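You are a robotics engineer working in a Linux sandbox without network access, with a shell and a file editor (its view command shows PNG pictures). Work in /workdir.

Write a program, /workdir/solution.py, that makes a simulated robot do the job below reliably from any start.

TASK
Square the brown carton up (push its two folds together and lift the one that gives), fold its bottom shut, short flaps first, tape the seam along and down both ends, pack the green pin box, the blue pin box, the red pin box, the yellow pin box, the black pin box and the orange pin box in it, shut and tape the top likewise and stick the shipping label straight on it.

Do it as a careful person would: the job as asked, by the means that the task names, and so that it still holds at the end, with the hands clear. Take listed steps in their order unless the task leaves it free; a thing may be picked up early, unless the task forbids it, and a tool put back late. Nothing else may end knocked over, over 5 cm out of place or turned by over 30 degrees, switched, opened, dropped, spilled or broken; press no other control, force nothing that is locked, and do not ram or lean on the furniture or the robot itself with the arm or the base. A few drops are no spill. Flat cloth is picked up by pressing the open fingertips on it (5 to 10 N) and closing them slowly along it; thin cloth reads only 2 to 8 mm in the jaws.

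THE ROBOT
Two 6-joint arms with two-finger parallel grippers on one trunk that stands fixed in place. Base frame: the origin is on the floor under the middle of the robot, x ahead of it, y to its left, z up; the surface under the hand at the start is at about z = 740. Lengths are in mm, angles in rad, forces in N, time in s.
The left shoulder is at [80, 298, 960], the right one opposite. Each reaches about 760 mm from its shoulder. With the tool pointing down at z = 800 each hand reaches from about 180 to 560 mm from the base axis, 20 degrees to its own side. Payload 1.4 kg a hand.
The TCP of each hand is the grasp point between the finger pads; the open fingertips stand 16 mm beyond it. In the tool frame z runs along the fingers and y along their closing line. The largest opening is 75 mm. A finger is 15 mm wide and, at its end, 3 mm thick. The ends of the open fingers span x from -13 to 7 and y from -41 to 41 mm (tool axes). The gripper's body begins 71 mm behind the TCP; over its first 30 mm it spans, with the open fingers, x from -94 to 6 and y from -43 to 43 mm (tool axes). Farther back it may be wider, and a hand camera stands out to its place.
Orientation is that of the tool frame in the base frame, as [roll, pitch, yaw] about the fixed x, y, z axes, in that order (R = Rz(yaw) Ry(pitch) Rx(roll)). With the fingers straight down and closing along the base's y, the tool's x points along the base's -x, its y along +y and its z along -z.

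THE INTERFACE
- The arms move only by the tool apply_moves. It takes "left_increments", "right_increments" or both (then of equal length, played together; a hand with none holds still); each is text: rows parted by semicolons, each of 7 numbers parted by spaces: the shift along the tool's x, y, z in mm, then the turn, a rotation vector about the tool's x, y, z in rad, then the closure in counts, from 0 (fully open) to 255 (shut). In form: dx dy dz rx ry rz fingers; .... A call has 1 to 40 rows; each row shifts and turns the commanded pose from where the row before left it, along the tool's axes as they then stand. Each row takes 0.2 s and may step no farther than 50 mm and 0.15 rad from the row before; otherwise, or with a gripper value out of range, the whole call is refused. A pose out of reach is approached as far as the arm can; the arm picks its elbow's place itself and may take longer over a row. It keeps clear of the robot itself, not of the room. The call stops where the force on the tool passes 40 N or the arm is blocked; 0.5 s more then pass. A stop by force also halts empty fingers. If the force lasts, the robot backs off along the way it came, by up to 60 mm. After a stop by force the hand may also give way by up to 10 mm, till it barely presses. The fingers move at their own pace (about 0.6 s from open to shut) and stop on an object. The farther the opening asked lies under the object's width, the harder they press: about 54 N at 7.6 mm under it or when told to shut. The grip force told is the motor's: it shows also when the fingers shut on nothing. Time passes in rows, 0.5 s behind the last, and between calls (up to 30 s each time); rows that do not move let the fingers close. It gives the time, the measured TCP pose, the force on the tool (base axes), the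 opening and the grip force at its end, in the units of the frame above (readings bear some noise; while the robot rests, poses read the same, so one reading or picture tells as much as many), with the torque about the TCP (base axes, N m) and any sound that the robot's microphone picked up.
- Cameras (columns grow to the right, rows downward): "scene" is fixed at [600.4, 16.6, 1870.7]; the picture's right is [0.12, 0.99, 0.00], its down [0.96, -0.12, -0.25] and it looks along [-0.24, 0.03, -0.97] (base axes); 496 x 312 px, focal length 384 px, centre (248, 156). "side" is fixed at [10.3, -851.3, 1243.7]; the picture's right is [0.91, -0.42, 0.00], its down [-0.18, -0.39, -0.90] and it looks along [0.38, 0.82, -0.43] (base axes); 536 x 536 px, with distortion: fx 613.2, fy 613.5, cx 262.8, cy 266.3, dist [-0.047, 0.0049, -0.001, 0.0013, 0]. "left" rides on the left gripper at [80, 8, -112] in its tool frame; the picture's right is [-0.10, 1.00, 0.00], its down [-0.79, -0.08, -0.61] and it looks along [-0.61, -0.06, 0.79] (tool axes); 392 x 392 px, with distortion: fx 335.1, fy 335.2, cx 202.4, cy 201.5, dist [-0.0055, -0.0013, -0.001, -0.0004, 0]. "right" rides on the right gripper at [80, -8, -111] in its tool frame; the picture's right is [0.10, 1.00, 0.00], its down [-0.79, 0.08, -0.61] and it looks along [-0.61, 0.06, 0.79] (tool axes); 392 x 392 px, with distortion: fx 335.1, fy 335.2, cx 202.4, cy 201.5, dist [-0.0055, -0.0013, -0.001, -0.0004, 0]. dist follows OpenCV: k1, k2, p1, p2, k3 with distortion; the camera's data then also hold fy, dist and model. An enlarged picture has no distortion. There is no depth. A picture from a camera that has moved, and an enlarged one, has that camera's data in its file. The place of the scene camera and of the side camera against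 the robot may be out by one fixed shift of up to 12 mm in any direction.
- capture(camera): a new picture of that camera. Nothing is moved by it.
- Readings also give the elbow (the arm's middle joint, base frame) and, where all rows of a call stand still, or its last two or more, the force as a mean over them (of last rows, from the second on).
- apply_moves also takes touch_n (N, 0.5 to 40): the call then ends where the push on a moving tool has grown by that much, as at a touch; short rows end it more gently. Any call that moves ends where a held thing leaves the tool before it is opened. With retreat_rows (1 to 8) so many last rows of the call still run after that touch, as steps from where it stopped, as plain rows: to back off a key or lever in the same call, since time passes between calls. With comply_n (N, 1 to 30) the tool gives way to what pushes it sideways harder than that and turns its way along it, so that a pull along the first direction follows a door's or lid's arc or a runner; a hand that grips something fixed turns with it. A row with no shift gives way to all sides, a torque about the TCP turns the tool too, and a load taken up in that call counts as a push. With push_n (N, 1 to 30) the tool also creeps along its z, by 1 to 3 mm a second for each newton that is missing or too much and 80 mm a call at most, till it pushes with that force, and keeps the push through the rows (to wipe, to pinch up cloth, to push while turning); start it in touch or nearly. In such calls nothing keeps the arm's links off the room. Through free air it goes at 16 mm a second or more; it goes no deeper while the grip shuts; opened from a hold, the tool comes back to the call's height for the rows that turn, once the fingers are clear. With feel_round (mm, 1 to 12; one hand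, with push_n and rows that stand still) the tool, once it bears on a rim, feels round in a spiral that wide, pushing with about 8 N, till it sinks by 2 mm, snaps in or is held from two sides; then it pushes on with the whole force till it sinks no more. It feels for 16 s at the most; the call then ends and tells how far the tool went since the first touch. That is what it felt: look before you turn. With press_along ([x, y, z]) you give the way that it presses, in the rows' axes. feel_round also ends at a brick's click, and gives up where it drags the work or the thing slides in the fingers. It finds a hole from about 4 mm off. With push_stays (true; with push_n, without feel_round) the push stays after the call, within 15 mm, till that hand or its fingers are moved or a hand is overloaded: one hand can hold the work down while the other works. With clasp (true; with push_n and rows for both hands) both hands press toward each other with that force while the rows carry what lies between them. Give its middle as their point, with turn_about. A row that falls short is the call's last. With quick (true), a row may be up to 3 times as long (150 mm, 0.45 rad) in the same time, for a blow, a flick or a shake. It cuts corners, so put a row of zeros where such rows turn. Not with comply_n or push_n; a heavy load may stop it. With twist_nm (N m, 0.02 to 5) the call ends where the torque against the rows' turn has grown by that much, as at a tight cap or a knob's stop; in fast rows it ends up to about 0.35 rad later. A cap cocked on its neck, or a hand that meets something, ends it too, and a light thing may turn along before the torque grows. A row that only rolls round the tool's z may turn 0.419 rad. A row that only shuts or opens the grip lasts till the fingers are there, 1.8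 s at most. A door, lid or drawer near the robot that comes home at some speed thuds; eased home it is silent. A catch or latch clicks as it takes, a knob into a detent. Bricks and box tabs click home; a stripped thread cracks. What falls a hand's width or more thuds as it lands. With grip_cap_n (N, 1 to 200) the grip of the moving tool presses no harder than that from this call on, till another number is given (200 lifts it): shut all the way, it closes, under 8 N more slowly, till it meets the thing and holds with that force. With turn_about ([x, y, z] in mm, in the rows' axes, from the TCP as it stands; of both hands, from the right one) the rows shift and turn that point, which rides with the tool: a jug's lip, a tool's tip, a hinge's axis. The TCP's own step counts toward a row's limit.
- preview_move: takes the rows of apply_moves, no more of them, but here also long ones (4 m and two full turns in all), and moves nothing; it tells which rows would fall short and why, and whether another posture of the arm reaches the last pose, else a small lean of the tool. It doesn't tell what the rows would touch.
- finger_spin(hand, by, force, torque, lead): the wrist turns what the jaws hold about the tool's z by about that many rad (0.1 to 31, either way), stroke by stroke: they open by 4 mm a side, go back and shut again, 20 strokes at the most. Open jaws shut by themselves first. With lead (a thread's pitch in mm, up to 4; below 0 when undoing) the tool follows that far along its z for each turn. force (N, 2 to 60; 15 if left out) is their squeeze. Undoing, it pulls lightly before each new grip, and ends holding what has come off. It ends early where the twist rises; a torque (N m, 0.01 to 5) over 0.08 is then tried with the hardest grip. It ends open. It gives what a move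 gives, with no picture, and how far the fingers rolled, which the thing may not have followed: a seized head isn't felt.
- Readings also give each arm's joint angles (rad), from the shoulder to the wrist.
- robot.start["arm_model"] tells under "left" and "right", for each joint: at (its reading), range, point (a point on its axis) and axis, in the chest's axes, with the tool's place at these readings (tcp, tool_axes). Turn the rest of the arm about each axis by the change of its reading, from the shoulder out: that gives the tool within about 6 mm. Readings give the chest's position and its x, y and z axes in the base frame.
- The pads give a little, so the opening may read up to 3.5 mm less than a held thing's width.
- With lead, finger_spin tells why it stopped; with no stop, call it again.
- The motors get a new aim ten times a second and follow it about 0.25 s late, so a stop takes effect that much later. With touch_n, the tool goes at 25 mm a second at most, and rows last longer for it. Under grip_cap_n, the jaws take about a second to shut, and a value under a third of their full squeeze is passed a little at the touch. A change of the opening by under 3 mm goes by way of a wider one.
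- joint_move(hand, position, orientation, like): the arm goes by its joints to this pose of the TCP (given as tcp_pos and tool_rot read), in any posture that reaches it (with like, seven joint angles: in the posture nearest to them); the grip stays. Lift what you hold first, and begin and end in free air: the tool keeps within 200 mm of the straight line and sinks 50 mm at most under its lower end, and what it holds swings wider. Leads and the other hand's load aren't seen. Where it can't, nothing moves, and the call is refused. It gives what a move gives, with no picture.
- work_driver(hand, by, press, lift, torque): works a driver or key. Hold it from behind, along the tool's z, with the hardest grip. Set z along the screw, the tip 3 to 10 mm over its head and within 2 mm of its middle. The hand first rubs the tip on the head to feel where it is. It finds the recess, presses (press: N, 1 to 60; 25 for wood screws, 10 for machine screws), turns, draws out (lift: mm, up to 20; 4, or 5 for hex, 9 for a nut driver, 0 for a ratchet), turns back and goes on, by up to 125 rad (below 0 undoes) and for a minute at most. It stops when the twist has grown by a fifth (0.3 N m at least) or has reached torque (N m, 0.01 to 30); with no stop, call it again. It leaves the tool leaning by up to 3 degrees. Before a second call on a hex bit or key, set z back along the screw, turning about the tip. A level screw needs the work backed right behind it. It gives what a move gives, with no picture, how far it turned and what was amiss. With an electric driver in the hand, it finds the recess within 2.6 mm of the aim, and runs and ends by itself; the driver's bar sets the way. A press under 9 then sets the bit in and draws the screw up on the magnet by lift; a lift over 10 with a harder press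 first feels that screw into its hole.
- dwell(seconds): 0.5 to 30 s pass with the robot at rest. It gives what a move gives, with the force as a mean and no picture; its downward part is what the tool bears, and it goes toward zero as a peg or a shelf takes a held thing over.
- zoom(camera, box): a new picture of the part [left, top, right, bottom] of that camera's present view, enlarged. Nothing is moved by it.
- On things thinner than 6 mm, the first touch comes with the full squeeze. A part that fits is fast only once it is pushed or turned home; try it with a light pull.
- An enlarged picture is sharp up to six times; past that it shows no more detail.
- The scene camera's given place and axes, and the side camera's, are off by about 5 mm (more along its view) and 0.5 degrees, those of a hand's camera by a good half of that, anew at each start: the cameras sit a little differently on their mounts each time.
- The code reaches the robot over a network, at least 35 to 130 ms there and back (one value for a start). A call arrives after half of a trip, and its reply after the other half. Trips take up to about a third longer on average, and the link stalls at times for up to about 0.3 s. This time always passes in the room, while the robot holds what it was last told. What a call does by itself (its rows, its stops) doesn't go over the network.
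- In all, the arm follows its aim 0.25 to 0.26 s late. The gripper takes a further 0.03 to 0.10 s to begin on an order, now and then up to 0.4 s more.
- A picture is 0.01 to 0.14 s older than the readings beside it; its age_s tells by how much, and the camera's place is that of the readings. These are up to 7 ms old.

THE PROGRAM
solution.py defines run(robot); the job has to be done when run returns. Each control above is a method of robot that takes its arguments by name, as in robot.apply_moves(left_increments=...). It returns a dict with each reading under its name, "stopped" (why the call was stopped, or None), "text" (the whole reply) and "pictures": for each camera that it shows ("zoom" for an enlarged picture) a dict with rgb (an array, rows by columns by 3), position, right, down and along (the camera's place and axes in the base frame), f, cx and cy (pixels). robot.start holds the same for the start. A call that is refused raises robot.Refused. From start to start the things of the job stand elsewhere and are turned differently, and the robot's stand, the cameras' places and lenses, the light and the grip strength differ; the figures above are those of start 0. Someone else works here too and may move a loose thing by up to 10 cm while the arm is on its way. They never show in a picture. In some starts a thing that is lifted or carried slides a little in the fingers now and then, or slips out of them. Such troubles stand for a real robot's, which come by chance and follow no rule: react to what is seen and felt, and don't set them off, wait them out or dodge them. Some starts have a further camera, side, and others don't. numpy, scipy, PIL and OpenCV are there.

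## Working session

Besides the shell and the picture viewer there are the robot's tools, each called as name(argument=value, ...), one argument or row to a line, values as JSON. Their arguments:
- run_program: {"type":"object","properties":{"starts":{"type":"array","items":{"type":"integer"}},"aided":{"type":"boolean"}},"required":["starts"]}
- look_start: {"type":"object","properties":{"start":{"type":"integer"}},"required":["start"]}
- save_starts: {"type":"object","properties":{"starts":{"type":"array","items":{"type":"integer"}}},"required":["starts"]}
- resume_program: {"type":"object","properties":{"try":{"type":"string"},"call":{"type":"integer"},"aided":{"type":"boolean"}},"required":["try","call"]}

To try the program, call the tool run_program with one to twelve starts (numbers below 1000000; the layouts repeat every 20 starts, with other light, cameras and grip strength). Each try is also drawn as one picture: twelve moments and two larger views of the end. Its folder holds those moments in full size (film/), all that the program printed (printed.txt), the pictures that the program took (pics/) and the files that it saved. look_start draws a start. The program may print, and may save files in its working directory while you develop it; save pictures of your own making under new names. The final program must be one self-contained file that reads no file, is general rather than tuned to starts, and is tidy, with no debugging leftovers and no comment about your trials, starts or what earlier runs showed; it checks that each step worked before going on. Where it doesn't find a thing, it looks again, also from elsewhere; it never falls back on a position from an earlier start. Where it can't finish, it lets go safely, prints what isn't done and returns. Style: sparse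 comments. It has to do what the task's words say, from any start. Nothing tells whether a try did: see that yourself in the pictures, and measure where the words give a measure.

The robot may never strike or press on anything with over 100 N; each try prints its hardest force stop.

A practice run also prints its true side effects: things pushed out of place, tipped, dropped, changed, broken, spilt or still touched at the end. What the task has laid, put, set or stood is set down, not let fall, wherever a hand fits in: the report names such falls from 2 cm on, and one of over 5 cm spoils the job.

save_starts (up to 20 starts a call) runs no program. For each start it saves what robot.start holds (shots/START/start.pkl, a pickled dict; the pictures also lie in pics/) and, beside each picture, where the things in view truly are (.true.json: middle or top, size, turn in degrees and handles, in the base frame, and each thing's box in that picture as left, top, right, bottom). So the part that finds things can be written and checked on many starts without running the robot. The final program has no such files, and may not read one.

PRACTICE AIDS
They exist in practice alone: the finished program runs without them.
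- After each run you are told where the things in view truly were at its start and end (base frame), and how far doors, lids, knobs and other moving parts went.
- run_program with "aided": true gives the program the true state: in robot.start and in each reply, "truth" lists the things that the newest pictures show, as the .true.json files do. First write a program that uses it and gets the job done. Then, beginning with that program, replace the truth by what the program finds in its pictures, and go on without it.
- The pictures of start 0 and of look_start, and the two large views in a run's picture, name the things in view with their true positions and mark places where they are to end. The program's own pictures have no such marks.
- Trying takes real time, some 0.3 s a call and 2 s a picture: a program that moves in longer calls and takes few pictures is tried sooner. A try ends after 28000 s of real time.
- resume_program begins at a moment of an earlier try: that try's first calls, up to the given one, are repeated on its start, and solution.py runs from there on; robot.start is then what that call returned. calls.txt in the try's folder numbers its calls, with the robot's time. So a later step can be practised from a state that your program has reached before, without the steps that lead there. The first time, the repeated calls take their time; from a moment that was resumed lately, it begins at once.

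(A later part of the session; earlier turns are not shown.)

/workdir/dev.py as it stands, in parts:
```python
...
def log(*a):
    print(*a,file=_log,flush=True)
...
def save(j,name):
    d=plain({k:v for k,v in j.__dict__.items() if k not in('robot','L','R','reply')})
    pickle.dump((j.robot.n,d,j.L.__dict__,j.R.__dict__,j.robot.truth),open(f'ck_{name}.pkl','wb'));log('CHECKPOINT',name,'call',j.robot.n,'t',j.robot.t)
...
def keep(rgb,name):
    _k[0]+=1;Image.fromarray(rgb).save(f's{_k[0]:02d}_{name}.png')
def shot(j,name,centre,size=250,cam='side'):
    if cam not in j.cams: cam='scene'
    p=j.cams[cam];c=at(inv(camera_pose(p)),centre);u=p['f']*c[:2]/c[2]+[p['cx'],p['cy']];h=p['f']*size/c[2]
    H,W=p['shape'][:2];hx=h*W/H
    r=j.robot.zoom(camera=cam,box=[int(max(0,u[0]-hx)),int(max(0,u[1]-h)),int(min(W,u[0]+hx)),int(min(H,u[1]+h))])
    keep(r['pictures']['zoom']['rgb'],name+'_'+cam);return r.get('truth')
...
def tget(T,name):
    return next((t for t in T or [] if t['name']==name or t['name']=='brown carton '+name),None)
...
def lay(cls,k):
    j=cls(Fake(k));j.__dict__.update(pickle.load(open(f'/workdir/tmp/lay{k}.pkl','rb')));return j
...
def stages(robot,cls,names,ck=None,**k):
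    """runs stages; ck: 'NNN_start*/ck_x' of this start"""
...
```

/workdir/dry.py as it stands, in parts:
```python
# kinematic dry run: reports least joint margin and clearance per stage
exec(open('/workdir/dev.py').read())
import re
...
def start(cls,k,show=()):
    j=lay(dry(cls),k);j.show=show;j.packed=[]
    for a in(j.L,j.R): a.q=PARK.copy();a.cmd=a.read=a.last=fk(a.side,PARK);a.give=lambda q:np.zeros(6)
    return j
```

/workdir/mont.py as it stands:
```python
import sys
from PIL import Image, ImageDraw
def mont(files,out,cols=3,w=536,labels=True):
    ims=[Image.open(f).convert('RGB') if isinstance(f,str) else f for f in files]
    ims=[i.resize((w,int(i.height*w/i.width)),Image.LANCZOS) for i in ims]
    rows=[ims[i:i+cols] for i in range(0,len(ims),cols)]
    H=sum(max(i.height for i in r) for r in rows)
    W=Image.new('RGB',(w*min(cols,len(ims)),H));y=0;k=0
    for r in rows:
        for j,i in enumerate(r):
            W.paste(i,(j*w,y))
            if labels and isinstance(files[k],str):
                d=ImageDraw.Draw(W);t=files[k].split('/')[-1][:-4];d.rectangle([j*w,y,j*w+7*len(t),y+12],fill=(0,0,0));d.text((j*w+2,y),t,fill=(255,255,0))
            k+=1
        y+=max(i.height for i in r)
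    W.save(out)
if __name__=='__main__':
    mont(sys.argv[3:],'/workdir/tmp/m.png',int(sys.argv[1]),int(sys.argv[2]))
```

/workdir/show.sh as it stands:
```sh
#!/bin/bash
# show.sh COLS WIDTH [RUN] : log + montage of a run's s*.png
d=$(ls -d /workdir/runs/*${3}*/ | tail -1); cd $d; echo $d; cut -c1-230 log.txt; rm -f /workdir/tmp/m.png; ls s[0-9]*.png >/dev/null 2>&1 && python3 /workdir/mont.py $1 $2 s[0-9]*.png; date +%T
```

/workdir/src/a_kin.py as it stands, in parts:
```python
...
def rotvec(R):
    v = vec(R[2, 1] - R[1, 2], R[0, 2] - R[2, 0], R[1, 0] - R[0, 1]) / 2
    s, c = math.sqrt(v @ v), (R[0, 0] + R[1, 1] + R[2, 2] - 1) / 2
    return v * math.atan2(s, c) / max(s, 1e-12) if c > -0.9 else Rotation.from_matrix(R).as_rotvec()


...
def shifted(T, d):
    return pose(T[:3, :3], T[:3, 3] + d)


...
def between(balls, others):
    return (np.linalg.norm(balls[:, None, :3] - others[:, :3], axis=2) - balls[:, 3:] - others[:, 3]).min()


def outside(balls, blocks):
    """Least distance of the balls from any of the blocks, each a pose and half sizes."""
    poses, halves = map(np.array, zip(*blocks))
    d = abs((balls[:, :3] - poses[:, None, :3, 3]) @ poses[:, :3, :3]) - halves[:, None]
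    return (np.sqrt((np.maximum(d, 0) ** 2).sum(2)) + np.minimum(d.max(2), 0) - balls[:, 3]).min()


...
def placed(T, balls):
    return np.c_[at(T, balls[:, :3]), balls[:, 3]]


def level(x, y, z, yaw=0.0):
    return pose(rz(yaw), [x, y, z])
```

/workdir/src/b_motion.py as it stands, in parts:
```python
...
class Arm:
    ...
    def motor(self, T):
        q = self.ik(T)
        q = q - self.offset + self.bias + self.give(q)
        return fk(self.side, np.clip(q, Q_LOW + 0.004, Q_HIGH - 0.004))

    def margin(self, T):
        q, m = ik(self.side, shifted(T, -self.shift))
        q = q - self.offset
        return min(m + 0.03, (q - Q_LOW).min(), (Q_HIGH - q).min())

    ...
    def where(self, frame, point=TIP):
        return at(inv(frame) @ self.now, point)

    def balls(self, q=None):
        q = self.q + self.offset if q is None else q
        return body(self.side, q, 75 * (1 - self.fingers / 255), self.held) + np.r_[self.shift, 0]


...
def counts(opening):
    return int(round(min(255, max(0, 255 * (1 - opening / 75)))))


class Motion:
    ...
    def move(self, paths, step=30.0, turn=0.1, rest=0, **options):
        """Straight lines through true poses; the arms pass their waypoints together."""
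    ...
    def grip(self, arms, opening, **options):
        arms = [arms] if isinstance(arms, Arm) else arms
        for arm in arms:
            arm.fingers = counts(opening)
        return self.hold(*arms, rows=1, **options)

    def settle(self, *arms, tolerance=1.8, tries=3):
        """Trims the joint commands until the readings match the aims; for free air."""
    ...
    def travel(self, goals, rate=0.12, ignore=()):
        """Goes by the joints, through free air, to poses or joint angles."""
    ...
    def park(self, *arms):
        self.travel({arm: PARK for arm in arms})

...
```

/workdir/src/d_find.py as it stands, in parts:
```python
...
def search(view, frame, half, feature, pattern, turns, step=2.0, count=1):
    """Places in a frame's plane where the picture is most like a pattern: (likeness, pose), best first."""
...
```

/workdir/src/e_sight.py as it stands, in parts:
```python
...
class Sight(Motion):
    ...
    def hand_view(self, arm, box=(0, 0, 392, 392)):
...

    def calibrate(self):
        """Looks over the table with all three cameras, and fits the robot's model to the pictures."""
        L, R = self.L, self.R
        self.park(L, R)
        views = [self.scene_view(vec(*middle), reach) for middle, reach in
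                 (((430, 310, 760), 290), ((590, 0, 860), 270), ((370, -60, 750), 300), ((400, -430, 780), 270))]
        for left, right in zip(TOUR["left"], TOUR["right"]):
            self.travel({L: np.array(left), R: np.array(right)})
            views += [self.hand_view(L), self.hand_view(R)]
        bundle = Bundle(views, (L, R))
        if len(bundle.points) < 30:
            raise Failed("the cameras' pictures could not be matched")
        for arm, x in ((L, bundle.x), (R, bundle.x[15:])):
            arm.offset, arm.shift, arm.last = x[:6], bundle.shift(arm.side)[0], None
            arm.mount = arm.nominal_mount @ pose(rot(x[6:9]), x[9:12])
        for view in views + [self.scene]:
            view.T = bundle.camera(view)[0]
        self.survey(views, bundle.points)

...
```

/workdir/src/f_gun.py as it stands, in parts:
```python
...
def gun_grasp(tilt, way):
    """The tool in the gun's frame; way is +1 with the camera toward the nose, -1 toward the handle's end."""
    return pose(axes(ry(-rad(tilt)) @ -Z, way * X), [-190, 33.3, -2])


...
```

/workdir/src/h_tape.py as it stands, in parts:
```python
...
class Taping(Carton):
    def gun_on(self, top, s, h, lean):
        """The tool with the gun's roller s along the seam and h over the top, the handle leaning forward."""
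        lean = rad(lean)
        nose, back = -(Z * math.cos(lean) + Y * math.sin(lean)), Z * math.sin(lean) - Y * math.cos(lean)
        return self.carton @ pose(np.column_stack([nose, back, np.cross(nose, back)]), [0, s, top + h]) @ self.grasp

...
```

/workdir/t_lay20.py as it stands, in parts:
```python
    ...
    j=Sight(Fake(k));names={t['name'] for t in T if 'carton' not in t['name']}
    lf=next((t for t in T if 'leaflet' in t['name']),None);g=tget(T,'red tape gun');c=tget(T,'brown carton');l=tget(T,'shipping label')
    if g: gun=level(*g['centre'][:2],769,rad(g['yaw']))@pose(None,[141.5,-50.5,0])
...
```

```bash
cd /workdir && cat > solution.py <<'E'
exec(open('/workdir/dev.py').read())
def lab(j,tag,size=90):
    T=shot(j,tag,at(j.R.now,[0,0,40]),size);t=tget(T,'shipping label')
    log(j.robot.n,tag,'gap',j.R.gap,j.R.where(j.label),j.R.force,t and (at(inv(j.label),t['centre']),t['yaw'],t['tilt'],t['size']),j.heard);j.heard=''
def label(j):
    R=j.R;B=j.label
    def pinch(y,z,pitch=45,back=0):
        d=rx(-rad(pitch))@Y
        return B@tip([0,y,z],d,-np.cross(d,Z),16+back)
    R.fingers=counts(30);j.travel({R:pinch(-42,-3,back=45)});j.move({R:pinch(-42,-3,back=25)});j.settle(R)
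    lab(j,'before');keep(j.hand_view(R).rgb,'hand')
    j.move({R:pinch(-42,-3)},step=8);j.settle(R,tolerance=1.2);lab(j,'in',60)
    j.grip(R,0);lab(j,'shut',60);save(j,'shut')
    j.move({R:pinch(-50,15)},step=5);lab(j,'peel')
    j.move({R:pinch(-60,50)},step=5);lab(j,'peel')
    j.move({R:pinch(-60,130)},step=8);lab(j,'up');keep(j.hand_view(R).rgb,'hand')
    j.move({R:pinch(-30,130,25)},step=8);lab(j,'p25')
    j.move({R:pinch(-60,160,75)},step=8);lab(j,'p75')
def probe(j):
    R=j.R;j.grasp=TAPING_GRASP;j.park(j.L,j.R);R.fingers=counts(20)
    for top in(180,102):
      for yaw in(35,52):
        for y in(-60,-115,-170,-230):
            def P(x): j.carton=level(x,y,TABLE,rad(yaw));return j.gun_on(top,128,-50,50)
            xs=np.arange(430,265,-5.);Ts=[R.motor(P(x)) for x in xs]
            rows=[];last=R.cmd
            for T in Ts:
                D=inv(last)@T;rows.append(" ".join(f"{v:.4f}" for v in [*D[:3,3],*rotvec(D[:3,:3])])+" 180");last=T
            if (yaw,y)==(35,-60): j.travel({R:shifted(P(430),40*Z)})
            rows=[];last=R.cmd
            for T in Ts:
                D=inv(last)@T;rows.append(" ".join(f"{v:.4f}" for v in [*D[:3,3],*rotvec(D[:3,:3])])+" 180");last=T
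            t=j.robot.r.preview_move(right_increments=';'.join(rows))['text']
            import re
            m=re.search(r'row (\d+)',t)
            if m:
                i=int(m.group(1))-1;b=R.balls(R.ik(P(xs[i])));c=[[outside(b[k:k+1],[w]) for k in range(4,len(b))] for w in(MAST,PLATFORM)]
                log(top,yaw,y,'x',xs[i],'mast %.0f/%d plat %.0f/%d'%(min(c[0]),np.argmin(c[0])+4,min(c[1]),np.argmin(c[1])+4),t[m.start():][:70].replace('\n',' '))
            else: log(top,yaw,y,t[:60])
def run(robot):
    stages(robot,Packing,['calibrate',label if os.getcwd().endswith('t0') else probe])
E
```

```text
(no output)
```

run_program(
  starts=[0,1],
  aided=true,
)

```text
start 0: the program ran to its end; ended at 66 s after 52 calls; force stops 0; side effects: pk label is still touched; picture: runs/045_start0/film.png
truly, at the start (base frame, mm): brown carton middle [435.0, 86.0, 742.0], turned -84.0 degrees; pin box middle [315.0, 317.0, 755.0], turned -93.0 degrees; brown carton inside top [393.0, 82.0, 823.0], turned -84.0 degrees; pin box middle [355.0, 459.0, 755.0], turned -163.0 degrees; pin box middle [396.0, 262.0, 755.0], turned -49.0 degrees; pin box middle [507.0, 438.0, 755.0], turned -114.0 degrees; pin box middle [525.0, 305.0, 755.0], turned -119.0 degrees; pin box middle [601.0, 437.0, 755.0], turned -71.0 degrees; shipping label middle [326.0, -472.0, 815.0], turned -85.0 degrees; brown carton front bottom flap middle [347.0, 78.0, 742.0], turned to 0.0 degrees (shut 90.0, open 0.0); brown carton left bottom flap middle [347.0, 108.0, 748.0], turned to 0.0 degrees (shut 90.0, open 0.0); brown carton back bottom flap middle [362.0, -81.0, 751.0], turned to 0.0 degrees (shut 90.0, open 0.0); brown carton right bottom flap middle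 [369.0, -111.0, 745.0], turned to -0.0 degrees (shut 90.0, open 0.0); brown carton left wall middle [432.0, 116.0, 748.0], turned to 2.0 degrees (shut 90.0, open 0.0); brown carton back wall middle [451.0, -73.0, 751.0], turned to 178.0 degrees (shut 90.0, open 0.0); brown carton right wall middle [454.0, -103.0, 745.0], turned to 2.0 degrees (shut 90.0, open 0.0)
truly, at the end (base frame, mm): brown carton middle [435.0, 86.0, 742.0], turned -84.0 degrees; pin box middle [315.0, 317.0, 755.0], turned -93.0 degrees; brown carton inside top [393.0, 82.0, 823.0], turned -84.0 degrees; pin box middle [355.0, 459.0, 755.0], turned -163.0 degrees; pin box middle [396.0, 262.0, 755.0], turned -49.0 degrees; pin box middle [507.0, 438.0, 755.0], turned -114.0 degrees; pin box middle [525.0, 305.0, 755.0], turned -119.0 degrees; pin box middle [601.0, 437.0, 755.0], turned -71.0 degrees; shipping label middle [268.0, -482.0, 927.0], turned -85.0 degrees; brown carton left wall middle [432.0, 116.0, 748.0], turned to 2.0 degrees (shut 90.0, open 0.0); brown carton left top flap middle [516.0, 125.0, 748.0], turned to 0.0 degrees (shut 90.0, open 0.0); brown carton front top flap middle [523.0, 95.0, 742.0], turned to 0.0 degrees (shut 90.0, open 0.0); label feeder middle [352.0, -469.0, 777.0], turned -85.0 degrees; brown carton left bottom flap middle [347.0, 108.0, 748.0], turned to 0.0 degrees (shut 90.0, open 0.0); brown carton front bottom flap middle [347.0, 78.0, 742.0], turned to 0.0 degrees (shut 90.0, open 0.0); carton leaflet middle [662.0, 44.0, 885.0], turned -88.0 degrees
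truly, parts that move: brown carton front bottom flap turns from 90 (shut) to 0 (open) degrees: 0 at the start, 0 to 0 on the way, 0 at the end; brown carton left bottom flap turns from 90 (shut) to 0 (open) degrees: 0 at the start, 0 to 0 on the way, 0 at the end; brown carton back bottom flap turns from 90 (shut) to 0 (open) degrees: 0 at the start, 0 to 0 on the way, 0 at the end; brown carton right bottom flap turns from 90 (shut) to 0 (open) degrees: -0 at the start, -0 to -0 on the way, -0 at the end; brown carton left wall turns from 90 (shut) to 0 (open) degrees: 2 at the start, 2 to 2 on the way, 2 at the end; brown carton back wall turns from 90 (shut) to 0 (open) degrees: 178 at the start, 178 to 178 on the way, 178 at the end; brown carton right wall turns from 90 (shut) to 0 (open) degrees: 2 at the start, 2 to 2 on the way, 2 at the end; brown carton left top flap turns from 90 (shut) to 0 (open) degrees: 0 at the start, 0 to 0 on the way, 0 at the end

start 1: the program ran to its end; ended at 60 s after 48 calls; force stops 0; side effects: none; picture: runs/045_start1/film.png
truly, at the start (base frame, mm): brown carton middle [378.0, 80.0, 742.0], turned -90.0 degrees; pin box middle [650.0, 338.0, 755.0], turned -124.0 degrees; brown carton inside top [336.0, 80.0, 823.0], turned -90.0 degrees; pin box middle [545.0, 404.0, 755.0], turned 3.0 degrees; pin box middle [390.0, 318.0, 755.0], turned 109.0 degrees; pin box middle [310.0, 333.0, 755.0], turned -103.0 degrees; pin box middle [513.0, 264.0, 755.0], turned -161.0 degrees; pin box middle [433.0, 435.0, 755.0], turned -45.0 degrees; shipping label middle [405.0, -471.0, 815.0], turned -82.0 degrees; brown carton back bottom flap middle [289.0, -80.0, 751.0], turned to 0.0 degrees (shut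 90.0, open 0.0); brown carton right bottom flap middle [293.0, -110.0, 745.0], turned to -0.0 degrees (shut 90.0, open 0.0); brown carton front bottom flap middle [289.0, 80.0, 742.0], turned to 0.0 degrees (shut 90.0, open 0.0); brown carton back wall middle [378.0, -80.0, 751.0], turned to 178.0 degrees (shut 90.0, open 0.0); brown carton left bottom flap middle [293.0, 110.0, 748.0], turned to 0.0 degrees (shut 90.0, open 0.0); brown carton right wall middle [378.0, -111.0, 745.0], turned to 2.0 degrees (shut 90.0, open 0.0); brown carton left wall middle [378.0, 110.0, 748.0], turned to 2.0 degrees (shut 90.0, open 0.0)
truly, at the end (base frame, mm): brown carton middle [378.0, 80.0, 742.0], turned -90.0 degrees; pin box middle [650.0, 338.0, 755.0], turned -124.0 degrees; brown carton inside top [336.0, 80.0, 823.0], turned -90.0 degrees; pin box middle [545.0, 404.0, 755.0], turned 3.0 degrees; pin box middle [390.0, 318.0, 755.0], turned 109.0 degrees; pin box middle [310.0, 333.0, 755.0], turned -103.0 degrees; pin box middle [513.0, 264.0, 755.0], turned -161.0 degrees; pin box middle [433.0, 435.0, 755.0], turned -45.0 degrees; shipping label middle [405.0, -471.0, 815.0], turned -82.0 degrees; brown carton left bottom flap middle [293.0, 110.0, 748.0], turned to 0.0 degrees (shut 90.0, open 0.0); brown carton front bottom flap middle [289.0, 80.0, 742.0], turned to 0.0 degrees (shut 90.0, open 0.0); brown carton left wall middle [378.0, 110.0, 748.0], turned to 2.0 degrees (shut 90.0, open 0.0); brown carton left top flap middle [463.0, 110.0, 748.0], turned to 0.0 degrees (shut 90.0, open 0.0); brown carton front top flap middle [467.0, 80.0, 742.0], turned to 0.0 degrees (shut 90.0, open 0.0); brown carton back bottom flap middle [289.0, -80.0, 751.0],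 turned to 0.0 degrees (shut 90.0, open 0.0); brown carton back wall middle [378.0, -80.0, 751.0], turned to 178.0 degrees (shut 90.0, open 0.0)
truly, parts that move: brown carton back bottom flap turns from 90 (shut) to 0 (open) degrees: 0 at the start, 0 to 0 on the way, 0 at the end; brown carton right bottom flap turns from 90 (shut) to 0 (open) degrees: -0 at the start, -0 to -0 on the way, -0 at the end; brown carton front bottom flap turns from 90 (shut) to 0 (open) degrees: 0 at the start, 0 to 0 on the way, 0 at the end; brown carton back wall turns from 90 (shut) to 0 (open) degrees: 178 at the start, 178 to 178 on the way, 178 at the end; brown carton left bottom flap turns from 90 (shut) to 0 (open) degrees: 0 at the start, 0 to 0 on the way, 0 at the end; brown carton right wall turns from 90 (shut) to 0 (open) degrees: 2 at the start, 2 to 2 on the way, 2 at the end; brown carton left wall turns from 90 (shut) to 0 (open) degrees: 2 at the start, 2 to 2 on the way, 2 at the end; brown carton left top flap turns from 90 (shut) to 0 (open) degrees: 0 at the start, 0 to 0 on the way, 0 at the end
```

```bash
cd /workdir && cat runs/04[56]_start1/log.txt | cut -c1-150; ./show.sh 5 320 04[56]_start0
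```

```text
CHECKPOINT calibrate call 29 t 40.9
180 35 -60 x 350.0 mast 5/10 plat 84/21 row 17, 18, 19, 20, 21, 22, 23, 24, 25, 26, 27, 28, 29, 30, 31, 32, 33
180 35 -115 x 330.0 mast -14/11 plat 84/21 row 21, 22, 23, 24, 25, 26, 27, 28, 29, 30, 31, 32, 33 (row 21: the ar
180 35 -170 x 325.0 mast -27/14 plat 84/21 row 22, 23, 24, 25, 26, 27, 28, 29, 30, 31, 32, 33 (row 22: the arm wo
180 35 -230 x 325.0 mast -24/14 plat 84/21 row 22, 23, 24, 25, 26, 27, 28, 29, 30, 31, 32, 33 (row 22: the arm wo
180 52 -60 x 365.0 mast -29/14 plat 84/21 row 14, 15, 16, 17, 18, 19, 20, 21, 22, 23, 24, 25, 26, 27, 28, 29, 30
180 52 -115 x 360.0 mast -34/14 plat 84/21 row 15, 16, 17, 18, 19, 20, 21, 22, 23, 24, 25, 26, 27, 28, 29, 30, 31
180 52 -170 x 345.0 mast -8/17 plat 84/21 row 18, 19, 20, 21, 22, 23, 24, 25, 26, 27, 28, 29, 30, 31, 32, 33 (ro
180 52 -230 every row is in reach
102 35 -60 x 300.0 mast -31/9 plat 6/21 row 27, 28, 29, 30, 31, 32, 33 (row 27: the arm would meet the robot's
102 35 -115 x 330.0 mast -14/11 plat 6/21 row 21, 22, 23, 24, 25, 26, 27, 28, 29, 30, 31, 32, 33 (row 21: the ar
102 35 -170 x 325.0 mast -27/14 plat 6/21 row 22, 23, 24, 25, 26, 27, 28, 29, 30, 31, 32, 33 (row 22: the arm wo
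102 35 -230 x 325.0 mast -24/14 plat 6/21 row 22, 23, 24, 25, 26, 27, 28, 29, 30, 31, 32, 33 (row 22: the arm wo
102 52 -60 x 365.0 mast -29/14 plat 6/21 row 14, 15, 16, 17, 18, 19, 20, 21, 22, 23, 24, 25, 26, 27, 28, 29, 30
102 52 -115 x 360.0 mast -34/14 plat 6/21 row 15, 16, 17, 18, 19, 20, 21, 22, 23, 24, 25, 26, 27, 28, 29, 30, 31
102 52 -170 x 345.0 mast -8/17 plat 6/21 row 18, 19, 20, 21, 22, 23, 24, 25, 26, 27, 28, 29, 30, 31, 32, 33 (ro
102 52 -230 every row is in reach
CHECKPOINT probe call 32 t 59.3
/workdir/runs/045_start0/
CHECKPOINT calibrate call 29 t 39.1
33 before gap 30.4 [ -0.2 -59.9  13.7] [-0.4  0.   0.3] (array([-0.4,  2.4,  0. ]), -85.0, 0, [76.0, 114.0, 0.0]) 
39 in gap 30.4 [ -2.2 -41.8  -4.4] [ 0.3 -0.1  0.2] (array([-0.4,  2.4,  0. ]), -85.0, 0, [76.0, 114.0, 0.0]) 
41 shut gap 0.1 [ -2.9 -35.1  15.2] [-4.7  0.2  7.4] (array([ 1.2,  8.2, 12. ]), -85.0, 0, [76.0, 114.0, 0.0]) 
CHECKPOINT shut call 41 t 54.2
43 peel gap 0.1 [ -3.3 -42.5  17.8] [ 3.4 -0.7 -0.1] (array([-0.6,  0.4, 13. ]), -85.0, 0, [76.0, 114.0, 0.0]) 
45 peel gap 0.1 [ -6.9 -59.7  44. ] [ 0.1 -0.4 -1.5] (array([ -3.4, -19.5,  26. ]), -85.0, 26, [76.0, 114.0, 0.0]) 
47 up gap 0.1 [ -4.2 -59.7 123.6] [ 0.3 -0.4 -1.5] (array([ -1.9, -35.7,  86. ]), -85.0, 55, [76.0, 114.0, 0.0]) 
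50 p25 gap 0.1 [  0.1 -31.2 128.1] [-0.9  0.1  0.9] (array([ 4.6,  1.9, 99. ]), -86.0, 39, [76.0, 114.0, 0.0]) 
52 p75 gap 0.1 [  0.3 -63.8 157. ] [ 0.2  2.4 -0.9] (array([  4.1, -56.3, 112. ]), -85.0, 79, [76.0, 114.0, 0.0]) 
CHECKPOINT label call 52 t 65.5
20:19:03
```

View /workdir/tmp/m.png

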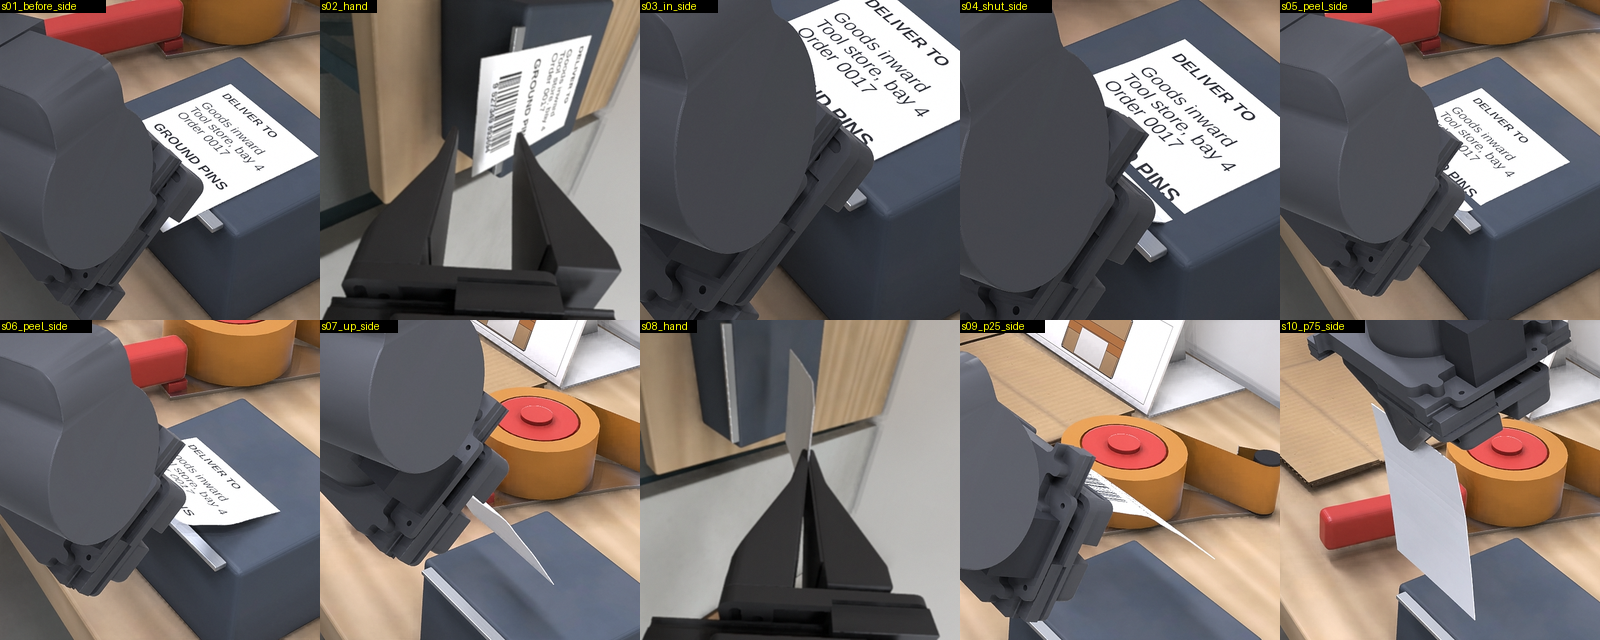

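```bash
cd /workdir
cat > t_w.py <<'E'
exec(open('dev.py').read())
j=lay(Packing,9);R,L=j.R,j.L;j.blocks={};L.fingers=255;R.fingers=180
keys=[(-145,-52,12),(-125,0,12),(-55,12,16),(40,12,36),(105,12,49),(128,5,49),(128,-52,49),(133,-52,38)]
opts=list(itertools.product((90,55,20,-20,-60),(0,.5,1.1,1.8),(-.3,.3,.8,1.5),(0,60,-60)))
foot=float(sys.argv[1])
for tilt in(20,10):
  for y in(-90,-130,-170,-210):
    out=[]
    for yaw in(28,36,44,52,60):
        x=foot-7-83*np.cos(rad(yaw))-113*np.sin(rad(yaw))
        j.carton=level(x,y,TABLE,rad(yaw));j.grasp=shifted(gun_grasp(tilt,1),8*X);R.held=placed(inv(j.grasp),GUN_BALLS)
        P=[j.gun_on(top,*e) for top in(180,102) for e in keys]
        m=[R.margin(T) for T in P];B=[R.balls(R.ik(T)) for T in P];pin=[]
        for top,bs in((180,B[4:8]),(102,B[12:])):
            bs=np.vstack(bs);best=-99
            for v,i,a,t in opts:
                T=j.carton@tip([64,v,top],vec(-i,-a,-1),rz(rad(t))@Y)
                if L.margin(T)>.08: best=max(best,between(L.balls(L.ik(T)),bs))
            pin.append(best)
        out.append(f'{yaw}: m{min(m):.2f} ma{min(outside(b[4:],[MAST]) for b in B):.0f} pl{min(outside(b[4:],[PLATFORM]) for b in B):.0f} pin{pin[0]:.0f},{pin[1]:.0f}')
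    print(tilt,y,' | '.join(out))
E
python3 t_w.py 471
```

```text
20 -90 28: m0.29 ma17 pl0 pin22,25 | 36: m0.33 ma-13 pl0 pin39,39 | 44: m0.37 ma-39 pl0 pin73,66 | 52: m0.42 ma-62 pl0 pin107,106 | 60: m0.38 ma-42 pl-12 pin135,149
20 -130 28: m0.29 ma17 pl0 pin30,30 | 36: m0.32 ma-16 pl0 pin53,54 | 44: m0.35 ma-45 pl0 pin89,87 | 52: m0.39 ma-38 pl0 pin126,126 | 60: m0.26 ma-32 pl-12 pin150,150
20 -170 28: m0.29 ma16 pl0 pin42,42 | 36: m0.31 ma-19 pl0 pin71,70 | 44: m0.33 ma-34 pl0 pin103,102 | 52: m0.29 ma-15 pl0 pin129,132 | 60: m0.18 ma-10 pl-12 pin150,150
20 -210 28: m0.29 ma16 pl0 pin47,47 | 36: m0.30 ma-19 pl0 pin74,74 | 44: m0.31 ma-2 pl0 pin102,118 | 52: m0.21 ma-2 pl0 pin132,132 | 60: m0.14 ma22 pl-12 pin132,150
10 -90 28: m0.25 ma13 pl-14 pin22,28 | 36: m0.31 ma-16 pl-14 pin39,39 | 44: m0.39 ma-42 pl-14 pin73,66 | 52: m0.32 ma-44 pl-14 pin107,106 | 60: m0.20 ma-32 pl-14 pin135,149
10 -130 28: m0.25 ma13 pl-14 pin30,30 | 36: m0.31 ma-19 pl-14 pin53,54 | 44: m0.31 ma-42 pl-14 pin89,87 | 52: m0.22 ma-24 pl-14 pin126,126 | 60: m0.08 ma-28 pl-14 pin150,150
10 -170 28: m0.27 ma12 pl-14 pin42,42 | 36: m0.29 ma-19 pl-14 pin71,70 | 44: m0.23 ma-14 pl-14 pin103,102 | 52: m0.09 ma-16 pl-14 pin129,132 | 60: m-0.02 ma7 pl-14 pin150,150
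10 -210 28: m0.29 ma12 pl-14 pin47,47 | 36: m0.22 ma-6 pl-14 pin74,74 | 44: m0.10 ma7 pl-14 pin102,118 | 52: m-0.00 ma12 pl-14 pin132,132 | 60: m-0.10 ma22 pl-14 pin132,150
```

```bash
cd /workdir && sed -i 's/for tilt in(20,10):/for tilt,x0 in((20,332),(20,350),(20,375),(20,400)):/; s/for y in(-90,-130,-170,-210):/for y in(-70,-110,-150,-185):/; s/for yaw in(28,36,44,52,60):/for yaw in(28,32,36,40,46):/; s/x=foot-7.*/x=x0/; s/print(tilt,y,/print(x,y,/; s/ pl{min(outside(b\[4:\],\[PLATFORM\]) for b in B):.0f}//; s/,{pin\[1\]:.0f}//' t_w.py && python3 t_w.py 471
```

```text
332 -70 28: m0.28 ma13 pin10 | 32: m0.30 ma1 pin25 | 36: m0.33 ma-9 pin30 | 40: m0.36 ma-21 pin42 | 46: m0.41 ma-37 pin67
332 -110 28: m0.28 ma12 pin30 | 32: m0.30 ma-0 pin31 | 36: m0.33 ma-14 pin44 | 40: m0.35 ma-24 pin63 | 46: m0.39 ma-43 pin89
332 -150 28: m0.28 ma12 pin38 | 32: m0.30 ma-2 pin49 | 36: m0.32 ma-17 pin61 | 40: m0.34 ma-29 pin80 | 46: m0.37 ma-43 pin101
332 -185 28: m0.28 ma10 pin42 | 32: m0.30 ma-4 pin57 | 36: m0.31 ma-17 pin68 | 40: m0.33 ma-29 pin85 | 46: m0.34 ma-11 pin111
350 -70 28: m0.31 ma24 pin8 | 32: m0.34 ma15 pin23 | 36: m0.37 ma5 pin30 | 40: m0.40 ma-5 pin40 | 46: m0.45 ma-21 pin65
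350 -110 28: m0.31 ma25 pin30 | 32: m0.34 ma15 pin30 | 36: m0.37 ma3 pin44 | 40: m0.40 ma-9 pin55 | 46: m0.44 ma-25 pin80
350 -150 28: m0.31 ma26 pin31 | 32: m0.34 ma14 pin44 | 36: m0.36 ma1 pin56 | 40: m0.39 ma-11 pin71 | 46: m0.43 ma-25 pin96
350 -185 28: m0.32 ma27 pin42 | 32: m0.34 ma14 pin47 | 36: m0.36 ma1 pin60 | 40: m0.38 ma-11 pin74 | 46: m0.31 ma-4 pin102
375 -70 28: m0.35 ma39 pin3 | 32: m0.38 ma32 pin21 | 36: m0.42 ma23 pin30 | 40: m0.46 ma15 pin34 | 46: m0.51 ma2 pin57
375 -110 28: m0.36 ma41 pin28 | 32: m0.39 ma33 pin30 | 36: m0.42 ma24 pin40 | 40: m0.46 ma15 pin55 | 46: m0.51 ma-0 pin78
375 -150 28: m0.37 ma44 pin30 | 32: m0.40 ma35 pin41 | 36: m0.43 ma25 pin47 | 40: m0.46 ma14 pin60 | 46: m0.41 ma-0 pin85
375 -185 28: m0.38 ma47 pin40 | 32: m0.41 ma37 pin47 | 36: m0.43 ma26 pin53 | 40: m0.41 ma14 pin74 | 46: m0.30 ma11 pin102
400 -70 28: m0.40 ma53 pin-2 | 32: m0.43 ma47 pin17 | 36: m0.47 ma40 pin30 | 40: m0.51 ma33 pin30 | 46: m0.58 ma24 pin50
400 -110 28: m0.41 ma57 pin21 | 32: m0.45 ma49 pin30 | 36: m0.48 ma42 pin37 | 40: m0.52 ma35 pin52 | 46: m0.56 ma24 pin70
400 -150 28: m0.42 ma61 pin30 | 32: m0.46 ma53 pin37 | 36: m0.50 ma45 pin44 | 40: m0.53 ma37 pin54 | 46: m0.41 ma25 pin74
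400 -185 28: m0.44 ma66 pin36 | 32: m0.47 ma57 pin44 | 36: m0.49 ma48 pin47 | 40: m0.41 ma39 pin53 | 46: m0.30 ma32 pin74
```

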